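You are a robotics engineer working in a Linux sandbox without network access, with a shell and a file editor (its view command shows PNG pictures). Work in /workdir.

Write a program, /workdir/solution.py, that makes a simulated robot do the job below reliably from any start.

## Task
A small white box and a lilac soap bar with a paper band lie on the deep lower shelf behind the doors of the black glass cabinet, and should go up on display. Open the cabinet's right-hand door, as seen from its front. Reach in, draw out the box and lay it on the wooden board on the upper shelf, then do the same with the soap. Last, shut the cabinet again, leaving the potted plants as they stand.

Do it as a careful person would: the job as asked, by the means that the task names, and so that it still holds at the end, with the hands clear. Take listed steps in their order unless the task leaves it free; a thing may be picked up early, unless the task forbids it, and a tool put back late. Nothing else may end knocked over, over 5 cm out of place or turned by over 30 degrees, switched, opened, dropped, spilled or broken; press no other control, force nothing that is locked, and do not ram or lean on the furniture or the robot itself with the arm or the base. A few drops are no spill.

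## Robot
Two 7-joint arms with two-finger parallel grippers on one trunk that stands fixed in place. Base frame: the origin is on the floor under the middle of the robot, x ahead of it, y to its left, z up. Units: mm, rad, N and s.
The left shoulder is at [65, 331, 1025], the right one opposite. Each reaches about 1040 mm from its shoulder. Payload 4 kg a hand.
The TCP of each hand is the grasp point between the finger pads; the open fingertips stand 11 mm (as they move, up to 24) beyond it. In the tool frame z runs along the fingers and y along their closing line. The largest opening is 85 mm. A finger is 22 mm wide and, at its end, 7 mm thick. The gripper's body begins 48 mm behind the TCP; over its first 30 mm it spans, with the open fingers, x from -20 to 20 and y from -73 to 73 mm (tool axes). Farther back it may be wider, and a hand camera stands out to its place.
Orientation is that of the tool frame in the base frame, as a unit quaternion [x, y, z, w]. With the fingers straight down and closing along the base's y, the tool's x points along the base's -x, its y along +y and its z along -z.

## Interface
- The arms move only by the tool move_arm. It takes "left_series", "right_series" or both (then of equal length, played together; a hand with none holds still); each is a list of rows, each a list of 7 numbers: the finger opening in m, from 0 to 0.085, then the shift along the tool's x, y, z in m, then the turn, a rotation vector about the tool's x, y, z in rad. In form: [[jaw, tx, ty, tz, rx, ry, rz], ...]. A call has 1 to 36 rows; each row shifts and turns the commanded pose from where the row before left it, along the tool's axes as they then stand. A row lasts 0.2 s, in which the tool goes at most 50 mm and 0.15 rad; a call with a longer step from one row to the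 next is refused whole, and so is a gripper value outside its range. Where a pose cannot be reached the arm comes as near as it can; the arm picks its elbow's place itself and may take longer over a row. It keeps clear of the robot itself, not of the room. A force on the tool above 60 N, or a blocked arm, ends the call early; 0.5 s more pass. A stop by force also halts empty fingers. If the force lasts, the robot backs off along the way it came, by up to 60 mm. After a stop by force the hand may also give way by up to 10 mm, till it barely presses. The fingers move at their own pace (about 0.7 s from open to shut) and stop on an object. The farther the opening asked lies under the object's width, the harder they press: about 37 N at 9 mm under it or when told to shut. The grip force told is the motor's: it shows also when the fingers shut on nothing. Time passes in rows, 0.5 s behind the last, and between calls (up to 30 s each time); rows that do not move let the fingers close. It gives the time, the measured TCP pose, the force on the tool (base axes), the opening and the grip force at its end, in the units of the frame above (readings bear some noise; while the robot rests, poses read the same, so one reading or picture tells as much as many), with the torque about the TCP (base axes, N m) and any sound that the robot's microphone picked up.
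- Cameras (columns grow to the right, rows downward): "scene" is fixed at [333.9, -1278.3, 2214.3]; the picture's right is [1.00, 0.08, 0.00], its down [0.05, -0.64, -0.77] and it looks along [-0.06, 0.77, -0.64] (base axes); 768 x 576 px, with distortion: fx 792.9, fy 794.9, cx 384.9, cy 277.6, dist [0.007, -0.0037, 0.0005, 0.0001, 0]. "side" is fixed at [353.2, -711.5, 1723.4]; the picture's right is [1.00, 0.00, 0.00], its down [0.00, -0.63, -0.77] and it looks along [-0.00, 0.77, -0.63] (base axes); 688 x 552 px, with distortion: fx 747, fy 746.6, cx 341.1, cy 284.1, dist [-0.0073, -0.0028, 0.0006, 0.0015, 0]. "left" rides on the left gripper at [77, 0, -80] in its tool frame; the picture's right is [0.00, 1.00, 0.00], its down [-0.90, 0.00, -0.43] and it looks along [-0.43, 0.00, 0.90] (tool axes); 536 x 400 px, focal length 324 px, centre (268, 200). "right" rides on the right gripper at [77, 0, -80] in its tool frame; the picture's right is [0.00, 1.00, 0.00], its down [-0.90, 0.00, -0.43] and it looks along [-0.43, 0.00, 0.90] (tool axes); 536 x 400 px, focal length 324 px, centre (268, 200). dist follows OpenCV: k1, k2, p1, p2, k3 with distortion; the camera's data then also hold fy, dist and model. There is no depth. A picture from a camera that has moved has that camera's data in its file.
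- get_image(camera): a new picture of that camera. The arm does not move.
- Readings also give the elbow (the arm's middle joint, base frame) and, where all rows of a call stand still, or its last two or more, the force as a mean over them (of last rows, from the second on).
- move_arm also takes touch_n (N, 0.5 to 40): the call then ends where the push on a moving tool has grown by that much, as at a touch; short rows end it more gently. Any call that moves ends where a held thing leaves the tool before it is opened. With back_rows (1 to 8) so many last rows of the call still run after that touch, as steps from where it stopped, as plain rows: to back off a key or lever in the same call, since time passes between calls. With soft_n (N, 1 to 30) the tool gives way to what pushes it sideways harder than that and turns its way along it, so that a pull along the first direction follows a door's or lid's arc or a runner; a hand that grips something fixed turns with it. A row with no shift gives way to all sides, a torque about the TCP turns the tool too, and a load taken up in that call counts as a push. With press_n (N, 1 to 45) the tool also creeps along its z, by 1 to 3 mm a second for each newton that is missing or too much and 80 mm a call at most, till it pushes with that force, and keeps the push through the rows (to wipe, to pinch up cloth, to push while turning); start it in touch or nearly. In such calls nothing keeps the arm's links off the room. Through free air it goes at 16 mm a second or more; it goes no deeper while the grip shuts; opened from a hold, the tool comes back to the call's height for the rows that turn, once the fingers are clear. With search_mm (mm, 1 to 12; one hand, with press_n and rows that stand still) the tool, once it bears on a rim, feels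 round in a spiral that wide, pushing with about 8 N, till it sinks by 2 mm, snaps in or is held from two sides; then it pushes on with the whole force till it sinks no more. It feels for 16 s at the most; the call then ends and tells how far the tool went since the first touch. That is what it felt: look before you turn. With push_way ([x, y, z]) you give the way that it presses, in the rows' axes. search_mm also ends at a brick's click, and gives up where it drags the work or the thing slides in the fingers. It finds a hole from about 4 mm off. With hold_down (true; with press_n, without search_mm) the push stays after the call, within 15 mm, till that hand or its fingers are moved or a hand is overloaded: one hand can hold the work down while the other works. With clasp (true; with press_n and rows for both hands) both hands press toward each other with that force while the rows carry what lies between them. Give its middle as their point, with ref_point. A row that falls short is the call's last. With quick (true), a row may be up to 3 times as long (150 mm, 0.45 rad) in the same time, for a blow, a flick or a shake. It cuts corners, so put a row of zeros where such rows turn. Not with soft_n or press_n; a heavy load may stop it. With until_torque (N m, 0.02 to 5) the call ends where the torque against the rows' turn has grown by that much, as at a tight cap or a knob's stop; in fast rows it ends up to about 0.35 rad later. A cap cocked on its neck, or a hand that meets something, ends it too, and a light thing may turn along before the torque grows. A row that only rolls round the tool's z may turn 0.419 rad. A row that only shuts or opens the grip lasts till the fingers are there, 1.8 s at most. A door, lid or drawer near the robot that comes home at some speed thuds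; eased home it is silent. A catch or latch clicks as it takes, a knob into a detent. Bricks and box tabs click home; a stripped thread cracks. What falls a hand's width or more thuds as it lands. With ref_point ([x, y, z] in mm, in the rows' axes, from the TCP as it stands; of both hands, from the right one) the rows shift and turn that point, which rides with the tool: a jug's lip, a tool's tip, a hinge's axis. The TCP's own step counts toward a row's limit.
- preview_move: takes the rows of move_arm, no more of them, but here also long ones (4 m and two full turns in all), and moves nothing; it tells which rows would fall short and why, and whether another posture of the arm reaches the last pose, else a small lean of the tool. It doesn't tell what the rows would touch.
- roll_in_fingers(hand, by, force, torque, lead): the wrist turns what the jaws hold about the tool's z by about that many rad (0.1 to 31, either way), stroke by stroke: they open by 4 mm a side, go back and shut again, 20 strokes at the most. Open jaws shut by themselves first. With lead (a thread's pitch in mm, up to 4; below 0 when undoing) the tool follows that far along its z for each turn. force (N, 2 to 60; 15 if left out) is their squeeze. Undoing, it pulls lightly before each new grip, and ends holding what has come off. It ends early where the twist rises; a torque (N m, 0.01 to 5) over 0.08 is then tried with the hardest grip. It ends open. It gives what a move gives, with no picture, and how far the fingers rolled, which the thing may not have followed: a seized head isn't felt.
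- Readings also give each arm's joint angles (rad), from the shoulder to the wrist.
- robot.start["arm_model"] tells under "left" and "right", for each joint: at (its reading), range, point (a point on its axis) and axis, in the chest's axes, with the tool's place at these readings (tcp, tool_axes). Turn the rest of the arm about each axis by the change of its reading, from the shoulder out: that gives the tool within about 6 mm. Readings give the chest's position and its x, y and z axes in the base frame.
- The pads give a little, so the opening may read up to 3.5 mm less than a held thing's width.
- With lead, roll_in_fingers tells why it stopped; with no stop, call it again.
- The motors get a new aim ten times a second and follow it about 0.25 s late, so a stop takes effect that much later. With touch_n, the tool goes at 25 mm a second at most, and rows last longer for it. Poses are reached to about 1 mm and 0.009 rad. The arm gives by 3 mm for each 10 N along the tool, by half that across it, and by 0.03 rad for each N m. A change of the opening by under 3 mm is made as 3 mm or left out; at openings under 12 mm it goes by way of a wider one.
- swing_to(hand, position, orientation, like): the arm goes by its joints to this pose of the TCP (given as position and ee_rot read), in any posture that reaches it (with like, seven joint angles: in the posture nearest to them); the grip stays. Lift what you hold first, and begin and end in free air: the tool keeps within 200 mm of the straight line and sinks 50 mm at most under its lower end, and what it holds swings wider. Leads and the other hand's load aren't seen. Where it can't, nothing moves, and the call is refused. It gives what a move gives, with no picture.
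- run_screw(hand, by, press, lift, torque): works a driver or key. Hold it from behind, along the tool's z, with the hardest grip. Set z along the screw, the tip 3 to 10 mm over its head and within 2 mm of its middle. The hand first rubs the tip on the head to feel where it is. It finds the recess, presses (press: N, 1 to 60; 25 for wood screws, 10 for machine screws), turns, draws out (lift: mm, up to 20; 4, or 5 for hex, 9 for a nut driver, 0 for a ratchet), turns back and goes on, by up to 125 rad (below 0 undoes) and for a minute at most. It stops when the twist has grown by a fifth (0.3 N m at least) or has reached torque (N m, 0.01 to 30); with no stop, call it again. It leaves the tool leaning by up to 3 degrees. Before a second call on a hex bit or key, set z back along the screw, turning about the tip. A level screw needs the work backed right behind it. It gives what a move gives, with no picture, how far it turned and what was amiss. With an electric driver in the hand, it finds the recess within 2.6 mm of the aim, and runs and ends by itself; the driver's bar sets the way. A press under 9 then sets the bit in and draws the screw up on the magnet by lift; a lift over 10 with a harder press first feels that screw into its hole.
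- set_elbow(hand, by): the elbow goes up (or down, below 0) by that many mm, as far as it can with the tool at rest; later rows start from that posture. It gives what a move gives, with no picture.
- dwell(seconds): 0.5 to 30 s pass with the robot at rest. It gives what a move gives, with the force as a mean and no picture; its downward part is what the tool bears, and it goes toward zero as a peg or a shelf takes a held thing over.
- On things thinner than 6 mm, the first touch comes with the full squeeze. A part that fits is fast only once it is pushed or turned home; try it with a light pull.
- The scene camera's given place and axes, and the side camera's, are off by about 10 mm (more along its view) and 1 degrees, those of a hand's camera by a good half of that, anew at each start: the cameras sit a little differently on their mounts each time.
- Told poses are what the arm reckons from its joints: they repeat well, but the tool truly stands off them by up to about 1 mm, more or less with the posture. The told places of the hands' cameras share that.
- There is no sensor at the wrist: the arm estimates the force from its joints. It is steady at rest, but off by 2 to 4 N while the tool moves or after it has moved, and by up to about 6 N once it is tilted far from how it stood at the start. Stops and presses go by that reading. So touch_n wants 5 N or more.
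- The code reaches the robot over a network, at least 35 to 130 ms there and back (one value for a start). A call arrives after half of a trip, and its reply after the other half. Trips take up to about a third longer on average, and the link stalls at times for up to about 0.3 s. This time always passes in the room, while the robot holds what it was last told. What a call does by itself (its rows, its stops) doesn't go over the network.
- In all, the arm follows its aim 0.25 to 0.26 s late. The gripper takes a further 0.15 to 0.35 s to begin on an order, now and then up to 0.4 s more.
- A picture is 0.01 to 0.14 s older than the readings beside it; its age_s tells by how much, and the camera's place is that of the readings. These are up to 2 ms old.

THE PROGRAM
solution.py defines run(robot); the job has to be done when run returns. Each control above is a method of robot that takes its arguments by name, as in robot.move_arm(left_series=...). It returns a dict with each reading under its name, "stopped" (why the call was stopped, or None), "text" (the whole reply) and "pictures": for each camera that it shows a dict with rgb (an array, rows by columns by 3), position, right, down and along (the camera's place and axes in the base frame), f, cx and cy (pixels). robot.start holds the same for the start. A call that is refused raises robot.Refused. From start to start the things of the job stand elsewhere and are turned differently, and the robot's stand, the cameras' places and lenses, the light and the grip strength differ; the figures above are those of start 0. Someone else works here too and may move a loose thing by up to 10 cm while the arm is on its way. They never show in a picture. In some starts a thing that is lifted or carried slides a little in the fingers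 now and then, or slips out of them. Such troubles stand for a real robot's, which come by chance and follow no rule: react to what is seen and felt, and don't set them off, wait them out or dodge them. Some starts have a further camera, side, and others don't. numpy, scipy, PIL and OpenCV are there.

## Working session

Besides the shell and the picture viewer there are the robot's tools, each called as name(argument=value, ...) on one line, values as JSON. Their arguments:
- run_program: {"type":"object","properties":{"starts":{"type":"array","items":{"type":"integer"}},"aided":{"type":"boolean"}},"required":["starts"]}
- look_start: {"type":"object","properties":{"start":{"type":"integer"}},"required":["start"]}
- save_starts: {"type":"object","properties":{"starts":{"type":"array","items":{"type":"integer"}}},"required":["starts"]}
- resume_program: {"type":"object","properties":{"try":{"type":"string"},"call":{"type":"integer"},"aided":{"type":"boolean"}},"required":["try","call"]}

Start 0 reads:
t: 0.0
left_position: [374.0, 335.3, 1218.6]
left_ee_rot: [0.0, 1.0, 0.0, 0.001]
left_ft_force: [0.0, 0.0, 0.0]
left_ft_torque: [0.0, 0.0, 0.0]
left_width: 85.1
left_grasp_force: 0.1
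left_joint angles: [1.351, 0.265, 1.85, 1.309, -0.269, 1.895, -2.721]
left_elbow: [97.9, 220.1, 1428.9]
right_position: [331.8, -177.6, 1218.4]
right_ee_rot: [0.0, 1.0, 0.0, 0.0]
right_ft_force: [0.0, 0.0, 0.0]
right_ft_torque: [0.0, 0.0, 0.0]
right_width: 85.1
right_grasp_force: 0.1
right_joint angles: [0.508, 0.019, 0.0, 1.286, 0.0, 1.836, 2.635]
right_elbow: [70.1, -331.0, 1444.9]
chest position: [-0.0, -0.0, 1024.7]
chest axes: [[1.0, 0.0, 0.0], [0.0, 1.0, 0.0], [0.0, 0.0, 1.0]]
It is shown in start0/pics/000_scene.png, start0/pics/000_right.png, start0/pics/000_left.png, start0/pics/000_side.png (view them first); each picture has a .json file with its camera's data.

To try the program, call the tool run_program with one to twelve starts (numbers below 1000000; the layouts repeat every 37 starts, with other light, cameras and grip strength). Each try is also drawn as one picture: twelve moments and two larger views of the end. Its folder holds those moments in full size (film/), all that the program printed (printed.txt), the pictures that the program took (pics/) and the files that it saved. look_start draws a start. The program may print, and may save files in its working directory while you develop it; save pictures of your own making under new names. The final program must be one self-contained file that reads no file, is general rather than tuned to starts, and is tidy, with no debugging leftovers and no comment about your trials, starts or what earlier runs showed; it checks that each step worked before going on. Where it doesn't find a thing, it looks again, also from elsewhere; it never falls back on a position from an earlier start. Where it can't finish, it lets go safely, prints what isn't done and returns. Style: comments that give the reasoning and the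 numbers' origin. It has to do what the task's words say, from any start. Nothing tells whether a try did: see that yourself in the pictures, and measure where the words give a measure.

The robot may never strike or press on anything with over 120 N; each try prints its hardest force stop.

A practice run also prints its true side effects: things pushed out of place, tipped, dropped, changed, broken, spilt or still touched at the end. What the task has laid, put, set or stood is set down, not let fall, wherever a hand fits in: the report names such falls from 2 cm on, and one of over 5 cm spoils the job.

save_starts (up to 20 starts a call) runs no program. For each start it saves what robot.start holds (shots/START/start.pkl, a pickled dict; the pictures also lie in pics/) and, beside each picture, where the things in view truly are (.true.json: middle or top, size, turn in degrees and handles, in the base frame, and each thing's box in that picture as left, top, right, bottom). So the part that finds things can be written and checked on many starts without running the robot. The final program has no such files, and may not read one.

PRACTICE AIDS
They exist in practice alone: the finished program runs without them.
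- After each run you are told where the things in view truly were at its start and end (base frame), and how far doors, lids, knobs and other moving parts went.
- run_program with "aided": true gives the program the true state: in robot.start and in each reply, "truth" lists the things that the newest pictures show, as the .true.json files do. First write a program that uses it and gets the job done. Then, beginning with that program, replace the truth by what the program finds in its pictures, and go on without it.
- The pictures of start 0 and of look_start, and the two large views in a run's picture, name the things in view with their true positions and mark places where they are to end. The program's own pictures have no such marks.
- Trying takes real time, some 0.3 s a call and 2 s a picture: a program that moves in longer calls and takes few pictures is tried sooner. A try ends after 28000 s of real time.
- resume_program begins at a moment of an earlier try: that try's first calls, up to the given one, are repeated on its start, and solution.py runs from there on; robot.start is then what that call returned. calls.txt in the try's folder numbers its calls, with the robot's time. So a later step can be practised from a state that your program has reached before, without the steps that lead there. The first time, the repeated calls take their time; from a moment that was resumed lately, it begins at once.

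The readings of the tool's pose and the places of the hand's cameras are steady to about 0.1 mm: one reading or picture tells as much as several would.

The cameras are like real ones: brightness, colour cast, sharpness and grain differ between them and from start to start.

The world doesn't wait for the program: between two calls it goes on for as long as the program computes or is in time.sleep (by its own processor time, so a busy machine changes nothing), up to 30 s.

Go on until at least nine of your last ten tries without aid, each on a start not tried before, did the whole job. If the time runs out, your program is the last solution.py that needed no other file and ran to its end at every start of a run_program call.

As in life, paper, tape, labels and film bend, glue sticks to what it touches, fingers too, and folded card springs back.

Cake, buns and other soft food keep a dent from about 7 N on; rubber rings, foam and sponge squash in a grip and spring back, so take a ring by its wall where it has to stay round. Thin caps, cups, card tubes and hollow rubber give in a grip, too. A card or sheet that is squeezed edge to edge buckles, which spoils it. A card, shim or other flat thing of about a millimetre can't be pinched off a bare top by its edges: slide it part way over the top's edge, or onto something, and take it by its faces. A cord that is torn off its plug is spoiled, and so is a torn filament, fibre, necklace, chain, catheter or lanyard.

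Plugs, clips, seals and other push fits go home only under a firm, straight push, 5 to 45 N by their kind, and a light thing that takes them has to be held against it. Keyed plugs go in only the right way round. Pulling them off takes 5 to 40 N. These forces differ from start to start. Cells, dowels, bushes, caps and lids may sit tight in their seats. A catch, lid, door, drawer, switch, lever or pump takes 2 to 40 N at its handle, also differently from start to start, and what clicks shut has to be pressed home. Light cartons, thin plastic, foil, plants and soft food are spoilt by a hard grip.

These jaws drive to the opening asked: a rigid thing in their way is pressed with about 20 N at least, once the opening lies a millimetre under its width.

```bash
cd /workdir; ls -laR . | head -50; cat start0/pics/*.json; nproc; free -g; python3 -V
```

```text
.:
total 16
drwxr-xr-x  4 agent agent 4096 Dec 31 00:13 .
drwxr-xr-x 22 root  root  4096 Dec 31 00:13 ..
drwxr-xr-x  2 agent agent 4096 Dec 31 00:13 pics
drwxr-xr-x  3 agent agent 4096 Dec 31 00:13 start0

./pics:
total 8
drwxr-xr-x 2 agent agent 4096 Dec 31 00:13 .
drwxr-xr-x 4 agent agent 4096 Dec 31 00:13 ..

./start0:
total 12
drwxr-xr-x 3 agent agent 4096 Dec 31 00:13 .
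drwxr-xr-x 4 agent agent 4096 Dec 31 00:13 ..
drwxr-xr-x 2 agent agent 4096 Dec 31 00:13 pics

./start0/pics:
total 1580
drwxr-xr-x 2 agent agent   4096 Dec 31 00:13 .
drwxr-xr-x 3 agent agent   4096 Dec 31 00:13 ..
-rw-r--r-- 1 agent agent    193 Jan  1  1970 000_left.json
-rw-r--r-- 1 agent agent 265976 Jan  1  1970 000_left.png
-rw-r--r-- 1 agent agent    191 Jan  1  1970 000_right.json
-rw-r--r-- 1 agent agent 300845 Jan  1  1970 000_right.png
-rw-r--r-- 1 agent agent    274 Jan  1  1970 000_scene.json
-rw-r--r-- 1 agent agent 521617 Jan  1  1970 000_scene.png
-rw-r--r-- 1 agent agent    272 Jan  1  1970 000_side.json
-rw-r--r-- 1 agent agent 496772 Jan  1  1970 000_side.png
{"position": [297.0, 335.3, 1298.7], "right": [0.0001, 1.0, 0.0015], "down": [0.9018, -0.0008, 0.4321], "along": [0.4321, 0.0013, -0.9018], "f": 323.9, "cx": 268.0, "cy": 200.0, "age_s": 0.022}{"position": [254.5, -179.3, 1298.9], "right": [0.0, 1.0, 0.0011], "down": [0.9023, -0.0004, 0.4311], "along": [0.4311, 0.0009, -0.9023], "f": 323.9, "cx": 268.0, "cy": 200.0, "age_s": 0.041}{"position": [333.9, -1278.3, 2214.3], "right": [0.9965, 0.0835, 0.0], "down": [0.0534, -0.6375, -0.7686], "along": [-0.0641, 0.7659, -0.6397], "f": 792.9, "cx": 384.9, "cy": 277.6, "fy": 794.9, "dist": [0.007, -0.0037, 0.0005, 0.0001, 0], "model": "radial", "age_s": 0.087}{"position": [353.2, -711.5, 1723.4], "right": [1.0, 0.0035, 0.0], "down": [0.0022, -0.6342, -0.7732], "along": [-0.0027, 0.7732, -0.6342], "f": 747.0, "cx": 341.1, "cy": 284.1, "fy": 746.6, "dist": [-0.0073, -0.0028, 0.0006, 0.0015, 0], "model": "radial", "age_s": 0.084}2
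               total        used        free      shared  buff/cache   available
Mem:               3           0           3           0           0           3
Swap:              0           0           0
Python 3.13.15
```

View /workdir/start0/pics/000_scene.png

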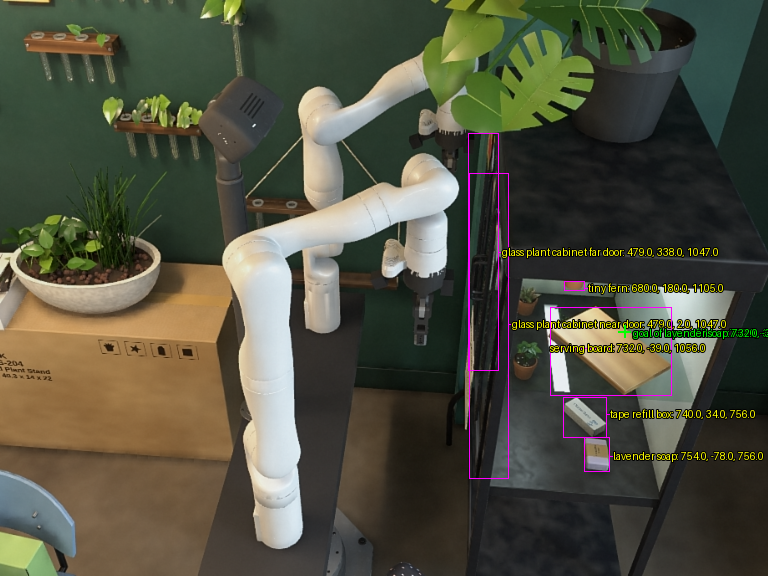

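View /workdir/start0/pics/000_side.png

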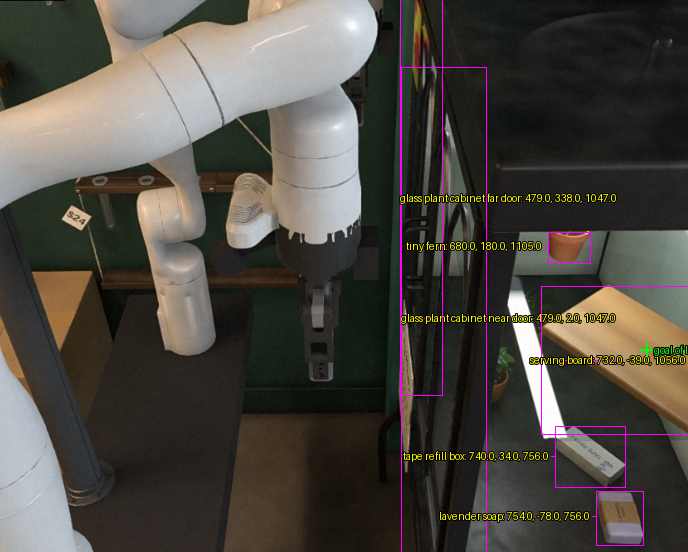

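View /workdir/start0/pics/000_right.png

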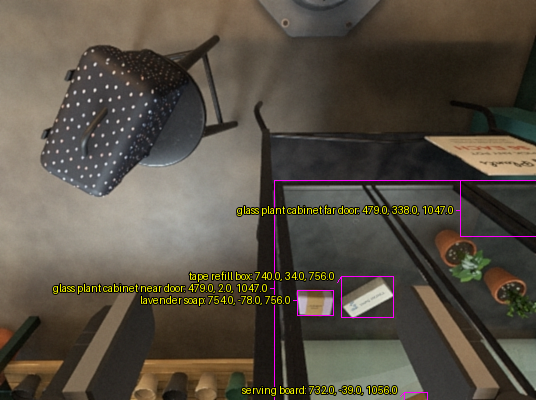

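View /workdir/start0/pics/000_left.png

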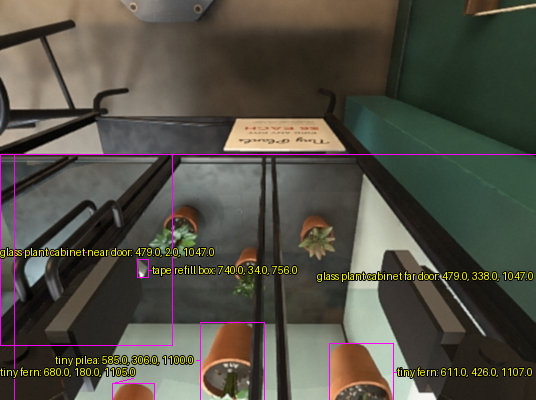

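save_starts(starts=[0,1,2,3,4,5,6,7,8,9,10,11,12,13,14,15,16,17,18,19])

```text
shots/0: start.pkl, pics/000_scene.true.json, pics/000_right.true.json, pics/000_left.true.json, pics/000_side.true.json
shots/1: start.pkl, pics/000_scene.true.json, pics/000_right.true.json, pics/000_left.true.json, pics/000_side.true.json
shots/2: start.pkl, pics/000_scene.true.json, pics/000_right.true.json, pics/000_left.true.json, pics/000_side.true.json
shots/3: start.pkl, pics/000_scene.true.json, pics/000_right.true.json, pics/000_left.true.json, pics/000_side.true.json
shots/4: start.pkl, pics/000_scene.true.json, pics/000_right.true.json, pics/000_left.true.json, pics/000_side.true.json
shots/5: start.pkl, pics/000_scene.true.json, pics/000_right.true.json, pics/000_left.true.json, pics/000_side.true.json
shots/6: start.pkl, pics/000_scene.true.json, pics/000_right.true.json, pics/000_left.true.json, pics/000_side.true.json
shots/7: start.pkl, pics/000_scene.true.json, pics/000_right.true.json, pics/000_left.true.json, pics/000_side.true.json
shots/8: start.pkl, pics/000_scene.true.json, pics/000_right.true.json, pics/000_left.true.json, pics/000_side.true.json
shots/9: start.pkl, pics/000_scene.true.json, pics/000_right.true.json, pics/000_left.true.json, pics/000_side.true.json
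shots/10: start.pkl, pics/000_scene.true.json, pics/000_right.true.json, pics/000_left.true.json, pics/000_side.true.json
shots/11: start.pkl, pics/000_scene.true.json, pics/000_right.true.json, pics/000_left.true.json, pics/000_side.true.json
shots/12: start.pkl, pics/000_scene.true.json, pics/000_right.true.json, pics/000_left.true.json, pics/000_side.true.json
shots/13: start.pkl, pics/000_scene.true.json, pics/000_right.true.json, pics/000_left.true.json, pics/000_side.true.json
shots/14: start.pkl, pics/000_scene.true.json, pics/000_right.true.json, pics/000_left.true.json, pics/000_side.true.json
shots/15: start.pkl, pics/000_scene.true.json, pics/000_right.true.json, pics/000_left.true.json, pics/000_side.true.json
shots/16: start.pkl, pics/000_scene.true.json, pics/000_right.true.json, pics/000_left.true.json, pics/000_side.true.json
shots/17: start.pkl, pics/000_scene.true.json, pics/000_right.true.json, pics/000_left.true.json, pics/000_side.true.json
shots/18: start.pkl, pics/000_scene.true.json, pics/000_right.true.json, pics/000_left.true.json, pics/000_side.true.json
shots/19: start.pkl, pics/000_scene.true.json, pics/000_right.true.json, pics/000_left.true.json, pics/000_side.true.json
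```

save_starts(starts=[20,21,22,23,24,25,26,27,28,29,30,31,32,33,34,35,36])

```text
shots/20: start.pkl, pics/000_scene.true.json, pics/000_right.true.json, pics/000_left.true.json, pics/000_side.true.json
shots/21: start.pkl, pics/000_scene.true.json, pics/000_right.true.json, pics/000_left.true.json, pics/000_side.true.json
shots/22: start.pkl, pics/000_scene.true.json, pics/000_right.true.json, pics/000_left.true.json, pics/000_side.true.json
shots/23: start.pkl, pics/000_scene.true.json, pics/000_right.true.json, pics/000_left.true.json, pics/000_side.true.json
shots/24: start.pkl, pics/000_scene.true.json, pics/000_right.true.json, pics/000_left.true.json, pics/000_side.true.json
shots/25: start.pkl, pics/000_scene.true.json, pics/000_right.true.json, pics/000_left.true.json, pics/000_side.true.json
shots/26: start.pkl, pics/000_scene.true.json, pics/000_right.true.json, pics/000_left.true.json, pics/000_side.true.json
shots/27: start.pkl, pics/000_scene.true.json, pics/000_right.true.json, pics/000_left.true.json, pics/000_side.true.json
shots/28: start.pkl, pics/000_scene.true.json, pics/000_right.true.json, pics/000_left.true.json, pics/000_side.true.json
shots/29: start.pkl, pics/000_scene.true.json, pics/000_right.true.json, pics/000_left.true.json, pics/000_side.true.json
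shots/30: start.pkl, pics/000_scene.true.json, pics/000_right.true.json, pics/000_left.true.json, pics/000_side.true.json
shots/31: start.pkl, pics/000_scene.true.json, pics/000_right.true.json, pics/000_left.true.json, pics/000_side.true.json
shots/32: start.pkl, pics/000_scene.true.json, pics/000_right.true.json, pics/000_left.true.json, pics/000_side.true.json
shots/33: start.pkl, pics/000_scene.true.json, pics/000_right.true.json, pics/000_left.true.json, pics/000_side.true.json
shots/34: start.pkl, pics/000_scene.true.json, pics/000_right.true.json, pics/000_left.true.json, pics/000_side.true.json
shots/35: start.pkl, pics/000_scene.true.json, pics/000_right.true.json, pics/000_left.true.json, pics/000_side.true.json
shots/36: start.pkl, pics/000_scene.true.json, pics/000_right.true.json, pics/000_left.true.json, pics/000_side.true.json
```

```bash
cd /workdir; ls shots/0 shots/0/pics; for f in shots/0/pics/*.true.json; do echo $f; cat $f; echo; done; python3 -c "
import pickle
s=pickle.load(open('shots/0/start.pkl','rb'))
for k,v in s.items():
    if k=='pictures':
        for c,p in v.items(): print(c,{a:(b if a!='rgb' else b.shape) for a,b in p.items()})
    else: print(k,repr(v))
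"; pip list 2>/dev/null
```

```text
shots/0:
pics
start.pkl

shots/0/pics:
000_left.json
000_left.png
000_left.true.json
000_right.json
000_right.png
000_right.true.json
000_scene.json
000_scene.png
000_scene.true.json
000_side.json
000_side.png
000_side.true.json
shots/0/pics/000_left.true.json
{"time_s": 0.0, "things": [{"name": "glass plant cabinet near door", "centre": [479.0, 2.0, 1047.0], "handles": [[443.0, 158.0, 1058.0]], "moves": "turns", "axis": [0.0, 0.0, 1.0], "pivot": [473.0, -166.0, 743.0], "now": 0.0, "shut_open": [0.0, 105.0], "box": [0, 154, 172, 345]}, {"name": "tape refill box", "centre": [740.0, 34.0, 756.0], "size": [100.0, 40.0, 26.0], "yaw": 128.0, "tilt": 0, "foot_top_z": [743.0, 769.0], "box": [137, 259, 148, 277]}, {"name": "serving board", "centre": [732.0, -39.0, 1056.0], "size": [220.0, 140.0, 14.0], "yaw": 128.0, "tilt": 0, "foot_top_z": [1049.0, 1063.0]}, {"name": "lavender soap", "centre": [754.0, -78.0, 756.0], "size": [75.0, 50.0, 26.0], "yaw": 87.0, "tilt": 0, "foot_top_z": [743.0, 769.0]}, {"name": "glass plant cabinet far door", "centre": [479.0, 338.0, 1047.0], "handles": [[443.0, 182.0, 1058.0]], "moves": "turns", "axis": [0.0, 0.0, -1.0], "pivot": [473.0, 506.0, 743.0], "now": 0.0, "shut_open": [0.0, 105.0], "box": [14, 154, 536, 400]}, {"name": "tiny pilea", "centre": [585.0, 306.0, 1100.0], "size": [83.0, 63.0, 103.0], "yaw": -45.0, "tilt": 0, "foot_top_z": [1049.0, 1151.0], "box": [200, 322, 264, 400]}, {"name": "tiny fern", "centre": [611.0, 426.0, 1107.0], "size": [63.0, 71.0, 117.0], "yaw": 160.0, "tilt": 0, "foot_top_z": [1049.0, 1165.0], "box": [329, 343, 393, 400]}, {"name": "tiny fern", "centre": [680.0, 180.0, 1105.0], "size": [60.0, 61.0, 114.0], "yaw": -43.0, "tilt": 0, "foot_top_z": [1049.0, 1162.0], "box": [112, 383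, 154, 400]}]}
shots/0/pics/000_right.true.json
{"time_s": 0.0, "things": [{"name": "glass plant cabinet near door", "centre": [479.0, 2.0, 1047.0], "handles": [[443.0, 158.0, 1058.0]], "moves": "turns", "axis": [0.0, 0.0, 1.0], "pivot": [473.0, -166.0, 743.0], "now": 0.0, "shut_open": [0.0, 105.0], "box": [274, 180, 536, 400]}, {"name": "tape refill box", "centre": [740.0, 34.0, 756.0], "size": [100.0, 40.0, 26.0], "yaw": 128.0, "tilt": 0, "foot_top_z": [743.0, 769.0], "box": [341, 276, 393, 317]}, {"name": "serving board", "centre": [732.0, -39.0, 1056.0], "size": [220.0, 140.0, 14.0], "yaw": 128.0, "tilt": 0, "foot_top_z": [1049.0, 1063.0], "box": [404, 392, 427, 400]}, {"name": "lavender soap", "centre": [754.0, -78.0, 756.0], "size": [75.0, 50.0, 26.0], "yaw": 87.0, "tilt": 0, "foot_top_z": [743.0, 769.0], "box": [297, 290, 333, 315]}, {"name": "glass plant cabinet far door", "centre": [479.0, 338.0, 1047.0], "handles": [[443.0, 182.0, 1058.0]], "moves": "turns", "axis": [0.0, 0.0, -1.0], "pivot": [473.0, 506.0, 743.0], "now": 0.0, "shut_open": [0.0, 105.0], "box": [460, 180, 536, 236]}, {"name": "tiny pilea", "centre": [585.0, 306.0, 1100.0], "size": [83.0, 63.0, 103.0], "yaw": -45.0, "tilt": 0, "foot_top_z": [1049.0, 1151.0]}, {"name": "tiny fern", "centre": [611.0, 426.0, 1107.0], "size": [63.0, 71.0, 117.0], "yaw": 160.0, "tilt": 0, "foot_top_z": [1049.0, 1165.0]}, {"name": "tiny fern", "centre": [680.0, 180.0, 1105.0], "size": [60.0, 61.0, 114.0], "yaw": -43.0, "tilt": 0, "foot_top_z": [1049.0, 1162.0]}]}
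shots/0/pics/000_scene.true.json
{"time_s": 0.0, "things": [{"name": "glass plant cabinet near door", "centre": [479.0, 2.0, 1047.0], "handles": [[443.0, 158.0, 1058.0]], "moves": "turns", "axis": [0.0, 0.0, 1.0], "pivot": [473.0, -166.0, 743.0], "now": 0.0, "shut_open": [0.0, 105.0], "box": [469, 173, 508, 478]}, {"name": "tape refill box", "centre": [740.0, 34.0, 756.0], "size": [100.0, 40.0, 26.0], "yaw": 128.0, "tilt": 0, "foot_top_z": [743.0, 769.0], "box": [563, 397, 606, 437]}, {"name": "serving board", "centre": [732.0, -39.0, 1056.0], "size": [220.0, 140.0, 14.0], "yaw": 128.0, "tilt": 0, "foot_top_z": [1049.0, 1063.0], "box": [550, 307, 671, 395]}, {"name": "lavender soap", "centre": [754.0, -78.0, 756.0], "size": [75.0, 50.0, 26.0], "yaw": 87.0, "tilt": 0, "foot_top_z": [743.0, 769.0], "box": [584, 437, 609, 471]}, {"name": "glass plant cabinet far door", "centre": [479.0, 338.0, 1047.0], "handles": [[443.0, 182.0, 1058.0]], "moves": "turns", "axis": [0.0, 0.0, -1.0], "pivot": [473.0, 506.0, 743.0], "now": 0.0, "shut_open": [0.0, 105.0], "box": [468, 133, 498, 370]}, {"name": "tiny pilea", "centre": [585.0, 306.0, 1100.0], "size": [83.0, 63.0, 103.0], "yaw": -45.0, "tilt": 0, "foot_top_z": [1049.0, 1151.0]}, {"name": "tiny fern", "centre": [611.0, 426.0, 1107.0], "size": [63.0, 71.0, 117.0], "yaw": 160.0, "tilt": 0, "foot_top_z": [1049.0, 1165.0]}, {"name": "tiny fern", "centre": [680.0, 180.0, 1105.0], "size": [60.0, 61.0, 114.0], "yaw": -43.0, "tilt": 0, "foot_top_z": [1049.0, 1162.0], "box": [564, 281, 584, 290]}]}
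shots/0/pics/000_side.true.json
{"time_s": 0.0, "things": [{"name": "glass plant cabinet near door", "centre": [479.0, 2.0, 1047.0], "handles": [[443.0, 158.0, 1058.0]], "moves": "turns", "axis": [0.0, 0.0, 1.0], "pivot": [473.0, -166.0, 743.0], "now": 0.0, "shut_open": [0.0, 105.0], "box": [401, 67, 486, 569]}, {"name": "tape refill box", "centre": [740.0, 34.0, 756.0], "size": [100.0, 40.0, 26.0], "yaw": 128.0, "tilt": 0, "foot_top_z": [743.0, 769.0], "box": [555, 426, 625, 487]}, {"name": "serving board", "centre": [732.0, -39.0, 1056.0], "size": [220.0, 140.0, 14.0], "yaw": 128.0, "tilt": 0, "foot_top_z": [1049.0, 1063.0], "box": [541, 286, 700, 434]}, {"name": "lavender soap", "centre": [754.0, -78.0, 756.0], "size": [75.0, 50.0, 26.0], "yaw": 87.0, "tilt": 0, "foot_top_z": [743.0, 769.0], "box": [596, 491, 643, 545]}, {"name": "glass plant cabinet far door", "centre": [479.0, 338.0, 1047.0], "handles": [[443.0, 182.0, 1058.0]], "moves": "turns", "axis": [0.0, 0.0, -1.0], "pivot": [473.0, 506.0, 743.0], "now": 0.0, "shut_open": [0.0, 105.0], "box": [400, -1, 442, 395]}, {"name": "tiny pilea", "centre": [585.0, 306.0, 1100.0], "size": [83.0, 63.0, 103.0], "yaw": -45.0, "tilt": 0, "foot_top_z": [1049.0, 1151.0]}, {"name": "tiny fern", "centre": [611.0, 426.0, 1107.0], "size": [63.0, 71.0, 117.0], "yaw": 160.0, "tilt": 0, "foot_top_z": [1049.0, 1165.0]}, {"name": "tiny fern", "centre": [680.0, 180.0, 1105.0], "size": [60.0, 61.0, 114.0], "yaw": -43.0, "tilt": 0, "foot_top_z": [1049.0, 1162.0], "box": [548, 232, 590, 263]}]}
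stopped None
text 't: 0.0\nleft_position: [374.0, 335.3, 1218.6]\nleft_ee_rot: [0.0, 1.0, 0.0, 0.001]\nleft_ft_force: [0.0, 0.0, 0.0]\nleft_ft_torque: [0.0, 0.0, 0.0]\nleft_width: 85.1\nleft_grasp_force: 0.1\nleft_joint angles: [1.351, 0.265, 1.85, 1.309, -0.269, 1.895, -2.721]\nleft_elbow: [97.9, 220.1, 1428.9]\nright_position: [331.8, -177.6, 1218.4]\nright_ee_rot: [0.0, 1.0, 0.0, 0.0]\nright_ft_force: [0.0, 0.0, 0.0]\nright_ft_torque: [0.0, 0.0, 0.0]\nright_width: 85.1\nright_grasp_force: 0.1\nright_joint angles: [0.508, 0.019, 0.0, 1.286, 0.0, 1.836, 2.635]\nright_elbow: [70.1, -331.0, 1444.9]\nchest position: [-0.0, -0.0, 1024.7]\nchest axes: [[1.0, 0.0, 0.0], [0.0, 1.0, 0.0], [0.0, 0.0, 1.0]]'
t 0.0
left_position [374.0, 335.3, 1218.6]
left_ee_rot [0.0, 1.0, 0.0, 0.001]
left_ft_force [0.0, 0.0, 0.0]
left_ft_torque [0.0, 0.0, 0.0]
left_width 85.1
left_grasp_force 0.1
left_joint angles [1.351, 0.265, 1.85, 1.309, -0.269, 1.895, -2.721]
left_elbow [97.9, 220.1, 1428.9]
right_position [331.8, -177.6, 1218.4]
right_ee_rot [0.0, 1.0, 0.0, 0.0]
right_ft_force [0.0, 0.0, 0.0]
right_ft_torque [0.0, 0.0, 0.0]
right_width 85.1
right_grasp_force 0.1
right_joint angles [0.508, 0.019, 0.0, 1.286, 0.0, 1.836, 2.635]
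right_elbow [70.1, -331.0, 1444.9]
chest position [-0.0, -0.0, 1024.7]
chest axes [[1.0, 0.0, 0.0], [0.0, 1.0, 0.0], [0.0, 0.0, 1.0]]
scene {'position': array([  333.9, -1278.3,  2214.3]), 'right': array([0.9965, 0.0835, 0.    ]), 'down': array([ 0.0534, -0.6375, -0.7686]), 'along': array([-0.0641,  0.7659, -0.6397]), 'f': 792.9, 'cx': 384.9, 'cy': 277.6, 'fy': 794.9, 'dist': array([ 0.007 , -0.0037,  0.0005,  0.0001,  0.    ]), 'model': 'radial', 'age_s': 0.087, 'rgb': (576, 768, 3)}
right {'position': array([ 254.5, -179.3, 1298.9]), 'right': array([0.    , 1.    , 0.0011]), 'down': array([ 9.023e-01, -4.000e-04,  4.311e-01]), 'along': array([ 4.311e-01,  9.000e-04, -9.023e-01]), 'f': 323.9, 'cx': 268.0, 'cy': 200.0, 'age_s': 0.041, 'rgb': (400, 536, 3)}
left {'position': array([ 297. ,  335.3, 1298.7]), 'right': array([1.0e-04, 1.0e+00, 1.5e-03]), 'down': array([ 9.018e-01, -8.000e-04,  4.321e-01]), 'along': array([ 0.4321,  0.0013, -0.9018]), 'f': 323.9, 'cx': 268.0, 'cy': 200.0, 'age_s': 0.022, 'rgb': (400, 536, 3)}
side {'position': array([ 353.2, -711.5, 1723.4]), 'right': array([1.    , 0.0035, 0.    ]), 'down': array([ 0.0022, -0.6342, -0.7732]), 'along': array([-0.0027,  0.7732, -0.6342]), 'f': 747.0, 'cx': 341.1, 'cy': 284.1, 'fy': 746.6, 'dist': array([-0.0073, -0.0028,  0.0006,  0.0015,  0.    ]), 'model': 'radial', 'age_s': 0.084, 'rgb': (552, 688, 3)}
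arm_model {'left': {'at': [1.35158, 0.26494, 1.84953, 1.30847, -0.26878, 1.89508, -2.72149], 'range': [[-3.05433, 3.05433], [-2.19911, 2.19911], [-3.05433, 3.05433], [0.03491, 2.53073], [-3.05433, 3.05433], [-2.04204, 2.04204], [-3.05433, 3.05433]], 'point': [[60.0, 330.0, -128.4], [65.2, 331.2, 0.0], [83.4, 278.8, 203.0], [98.4, 219.6, 404.5], [281.8, 294.7, 469.5], [373.5, 335.4, 503.4], [373.8, 335.3, 336.0]], 'axis': [[0.0, 0.0, -1.0], [0.9761, 0.2175, 0.0], [0.0569, -0.2556, 0.9651], [-0.4703, 0.8459, 0.2517], [0.8653, 0.3859, 0.3198], [-0.4074, 0.9133, 0.0001], [0.0011, 0.0006, -1.0]], 'slides': [False, False, False, False, False, False, False], 'tcp': [373.9, 335.4, 193.9], 'tool_axes': [[-1.0, 0.0005, -0.0011], [0.0005, 1.0, 0.0006], [0.0011, 0.0006, -1.0]]}, 'right': {'at': [0.50719, 0.01937, 0.00052, 1.28561, 0.0, 1.83661, 2.63492], 'range': [[-3.05433, 3.05433], [-2.19911, 2.19911], [-3.05433, 3.05433], [0.03491, 2.53073], [-3.05433, 3.05433], [-2.04204, 2.04204], [-3.05433, 3.05433]], 'point': [[60.0, -330.0, -128.4], [62.6, -334.7, 0.0], [69.3, -338.3, 210.3], [69.7, -330.7, 420.7], [242.5, -227.6, 475.5], [331.8, -177.9, 503.3], [331.7, -177.7, 335.8]], 'axis': [[0.0, 0.0, 1.0], [-0.4857, 0.8741, 0.0], [-0.0169, -0.0094, -0.9998], [-0.4851, 0.8744, 0.0], [-0.8437, -0.4681, -0.2628], [-0.4852, 0.8744, 0.0001], [0.0, -0.0001, 1.0]], 'slides': [False, False, False, False, False, False, False], 'tcp': [331.7, -177.7, 193.8], 'tool_axes': [[-1.0, 0.0002, 0.0], [0.0002, 1.0, 0.0001], [0.0, 0.0001, -1.0]]}}
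```

```bash
cd /workdir; cat > tab.py <<'E'
import json,pickle,glob,numpy as np
for s in range(37):
    st=pickle.load(open(f'shots/{s}/start.pkl','rb'))
    T={}
    for f in glob.glob(f'shots/{s}/pics/*.true.json'):
        for t in json.load(open(f))['things']:
            T[(t['name'],tuple(t['centre']))]=t
    print('---',s,[k for k in ('scene','side','left','right') if k in st], 'L',st['left_position'],'R',st['right_position'],'chest',st['chest position'], st['scene']['position'], st['side']['position'] if 'side' in st else None)
    for k,t in T.items():
        if 'door' in t['name']: print('   ',t['name'][20:],t['centre'],t['handles'],t['pivot'],t['now'],t['shut_open'])
        else: print('   ',t['name'],t['centre'],t['size'],t['yaw'],t['foot_top_z'])
E
python3 tab.py
```

```text
Traceback (most recent call last):
  File "/workdir/tab.py", line 8, in <module>
    print('---',s,[k for k in ('scene','side','left','right') if k in st], 'L',st['left_position'],'R',st['right_position'],'chest',st['chest position'], st['scene']['position'], st['side']['position'] if 'side' in st else None)
                                                                                                                                                          ~~^^^^^^^^^
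KeyError: 'scene'
```

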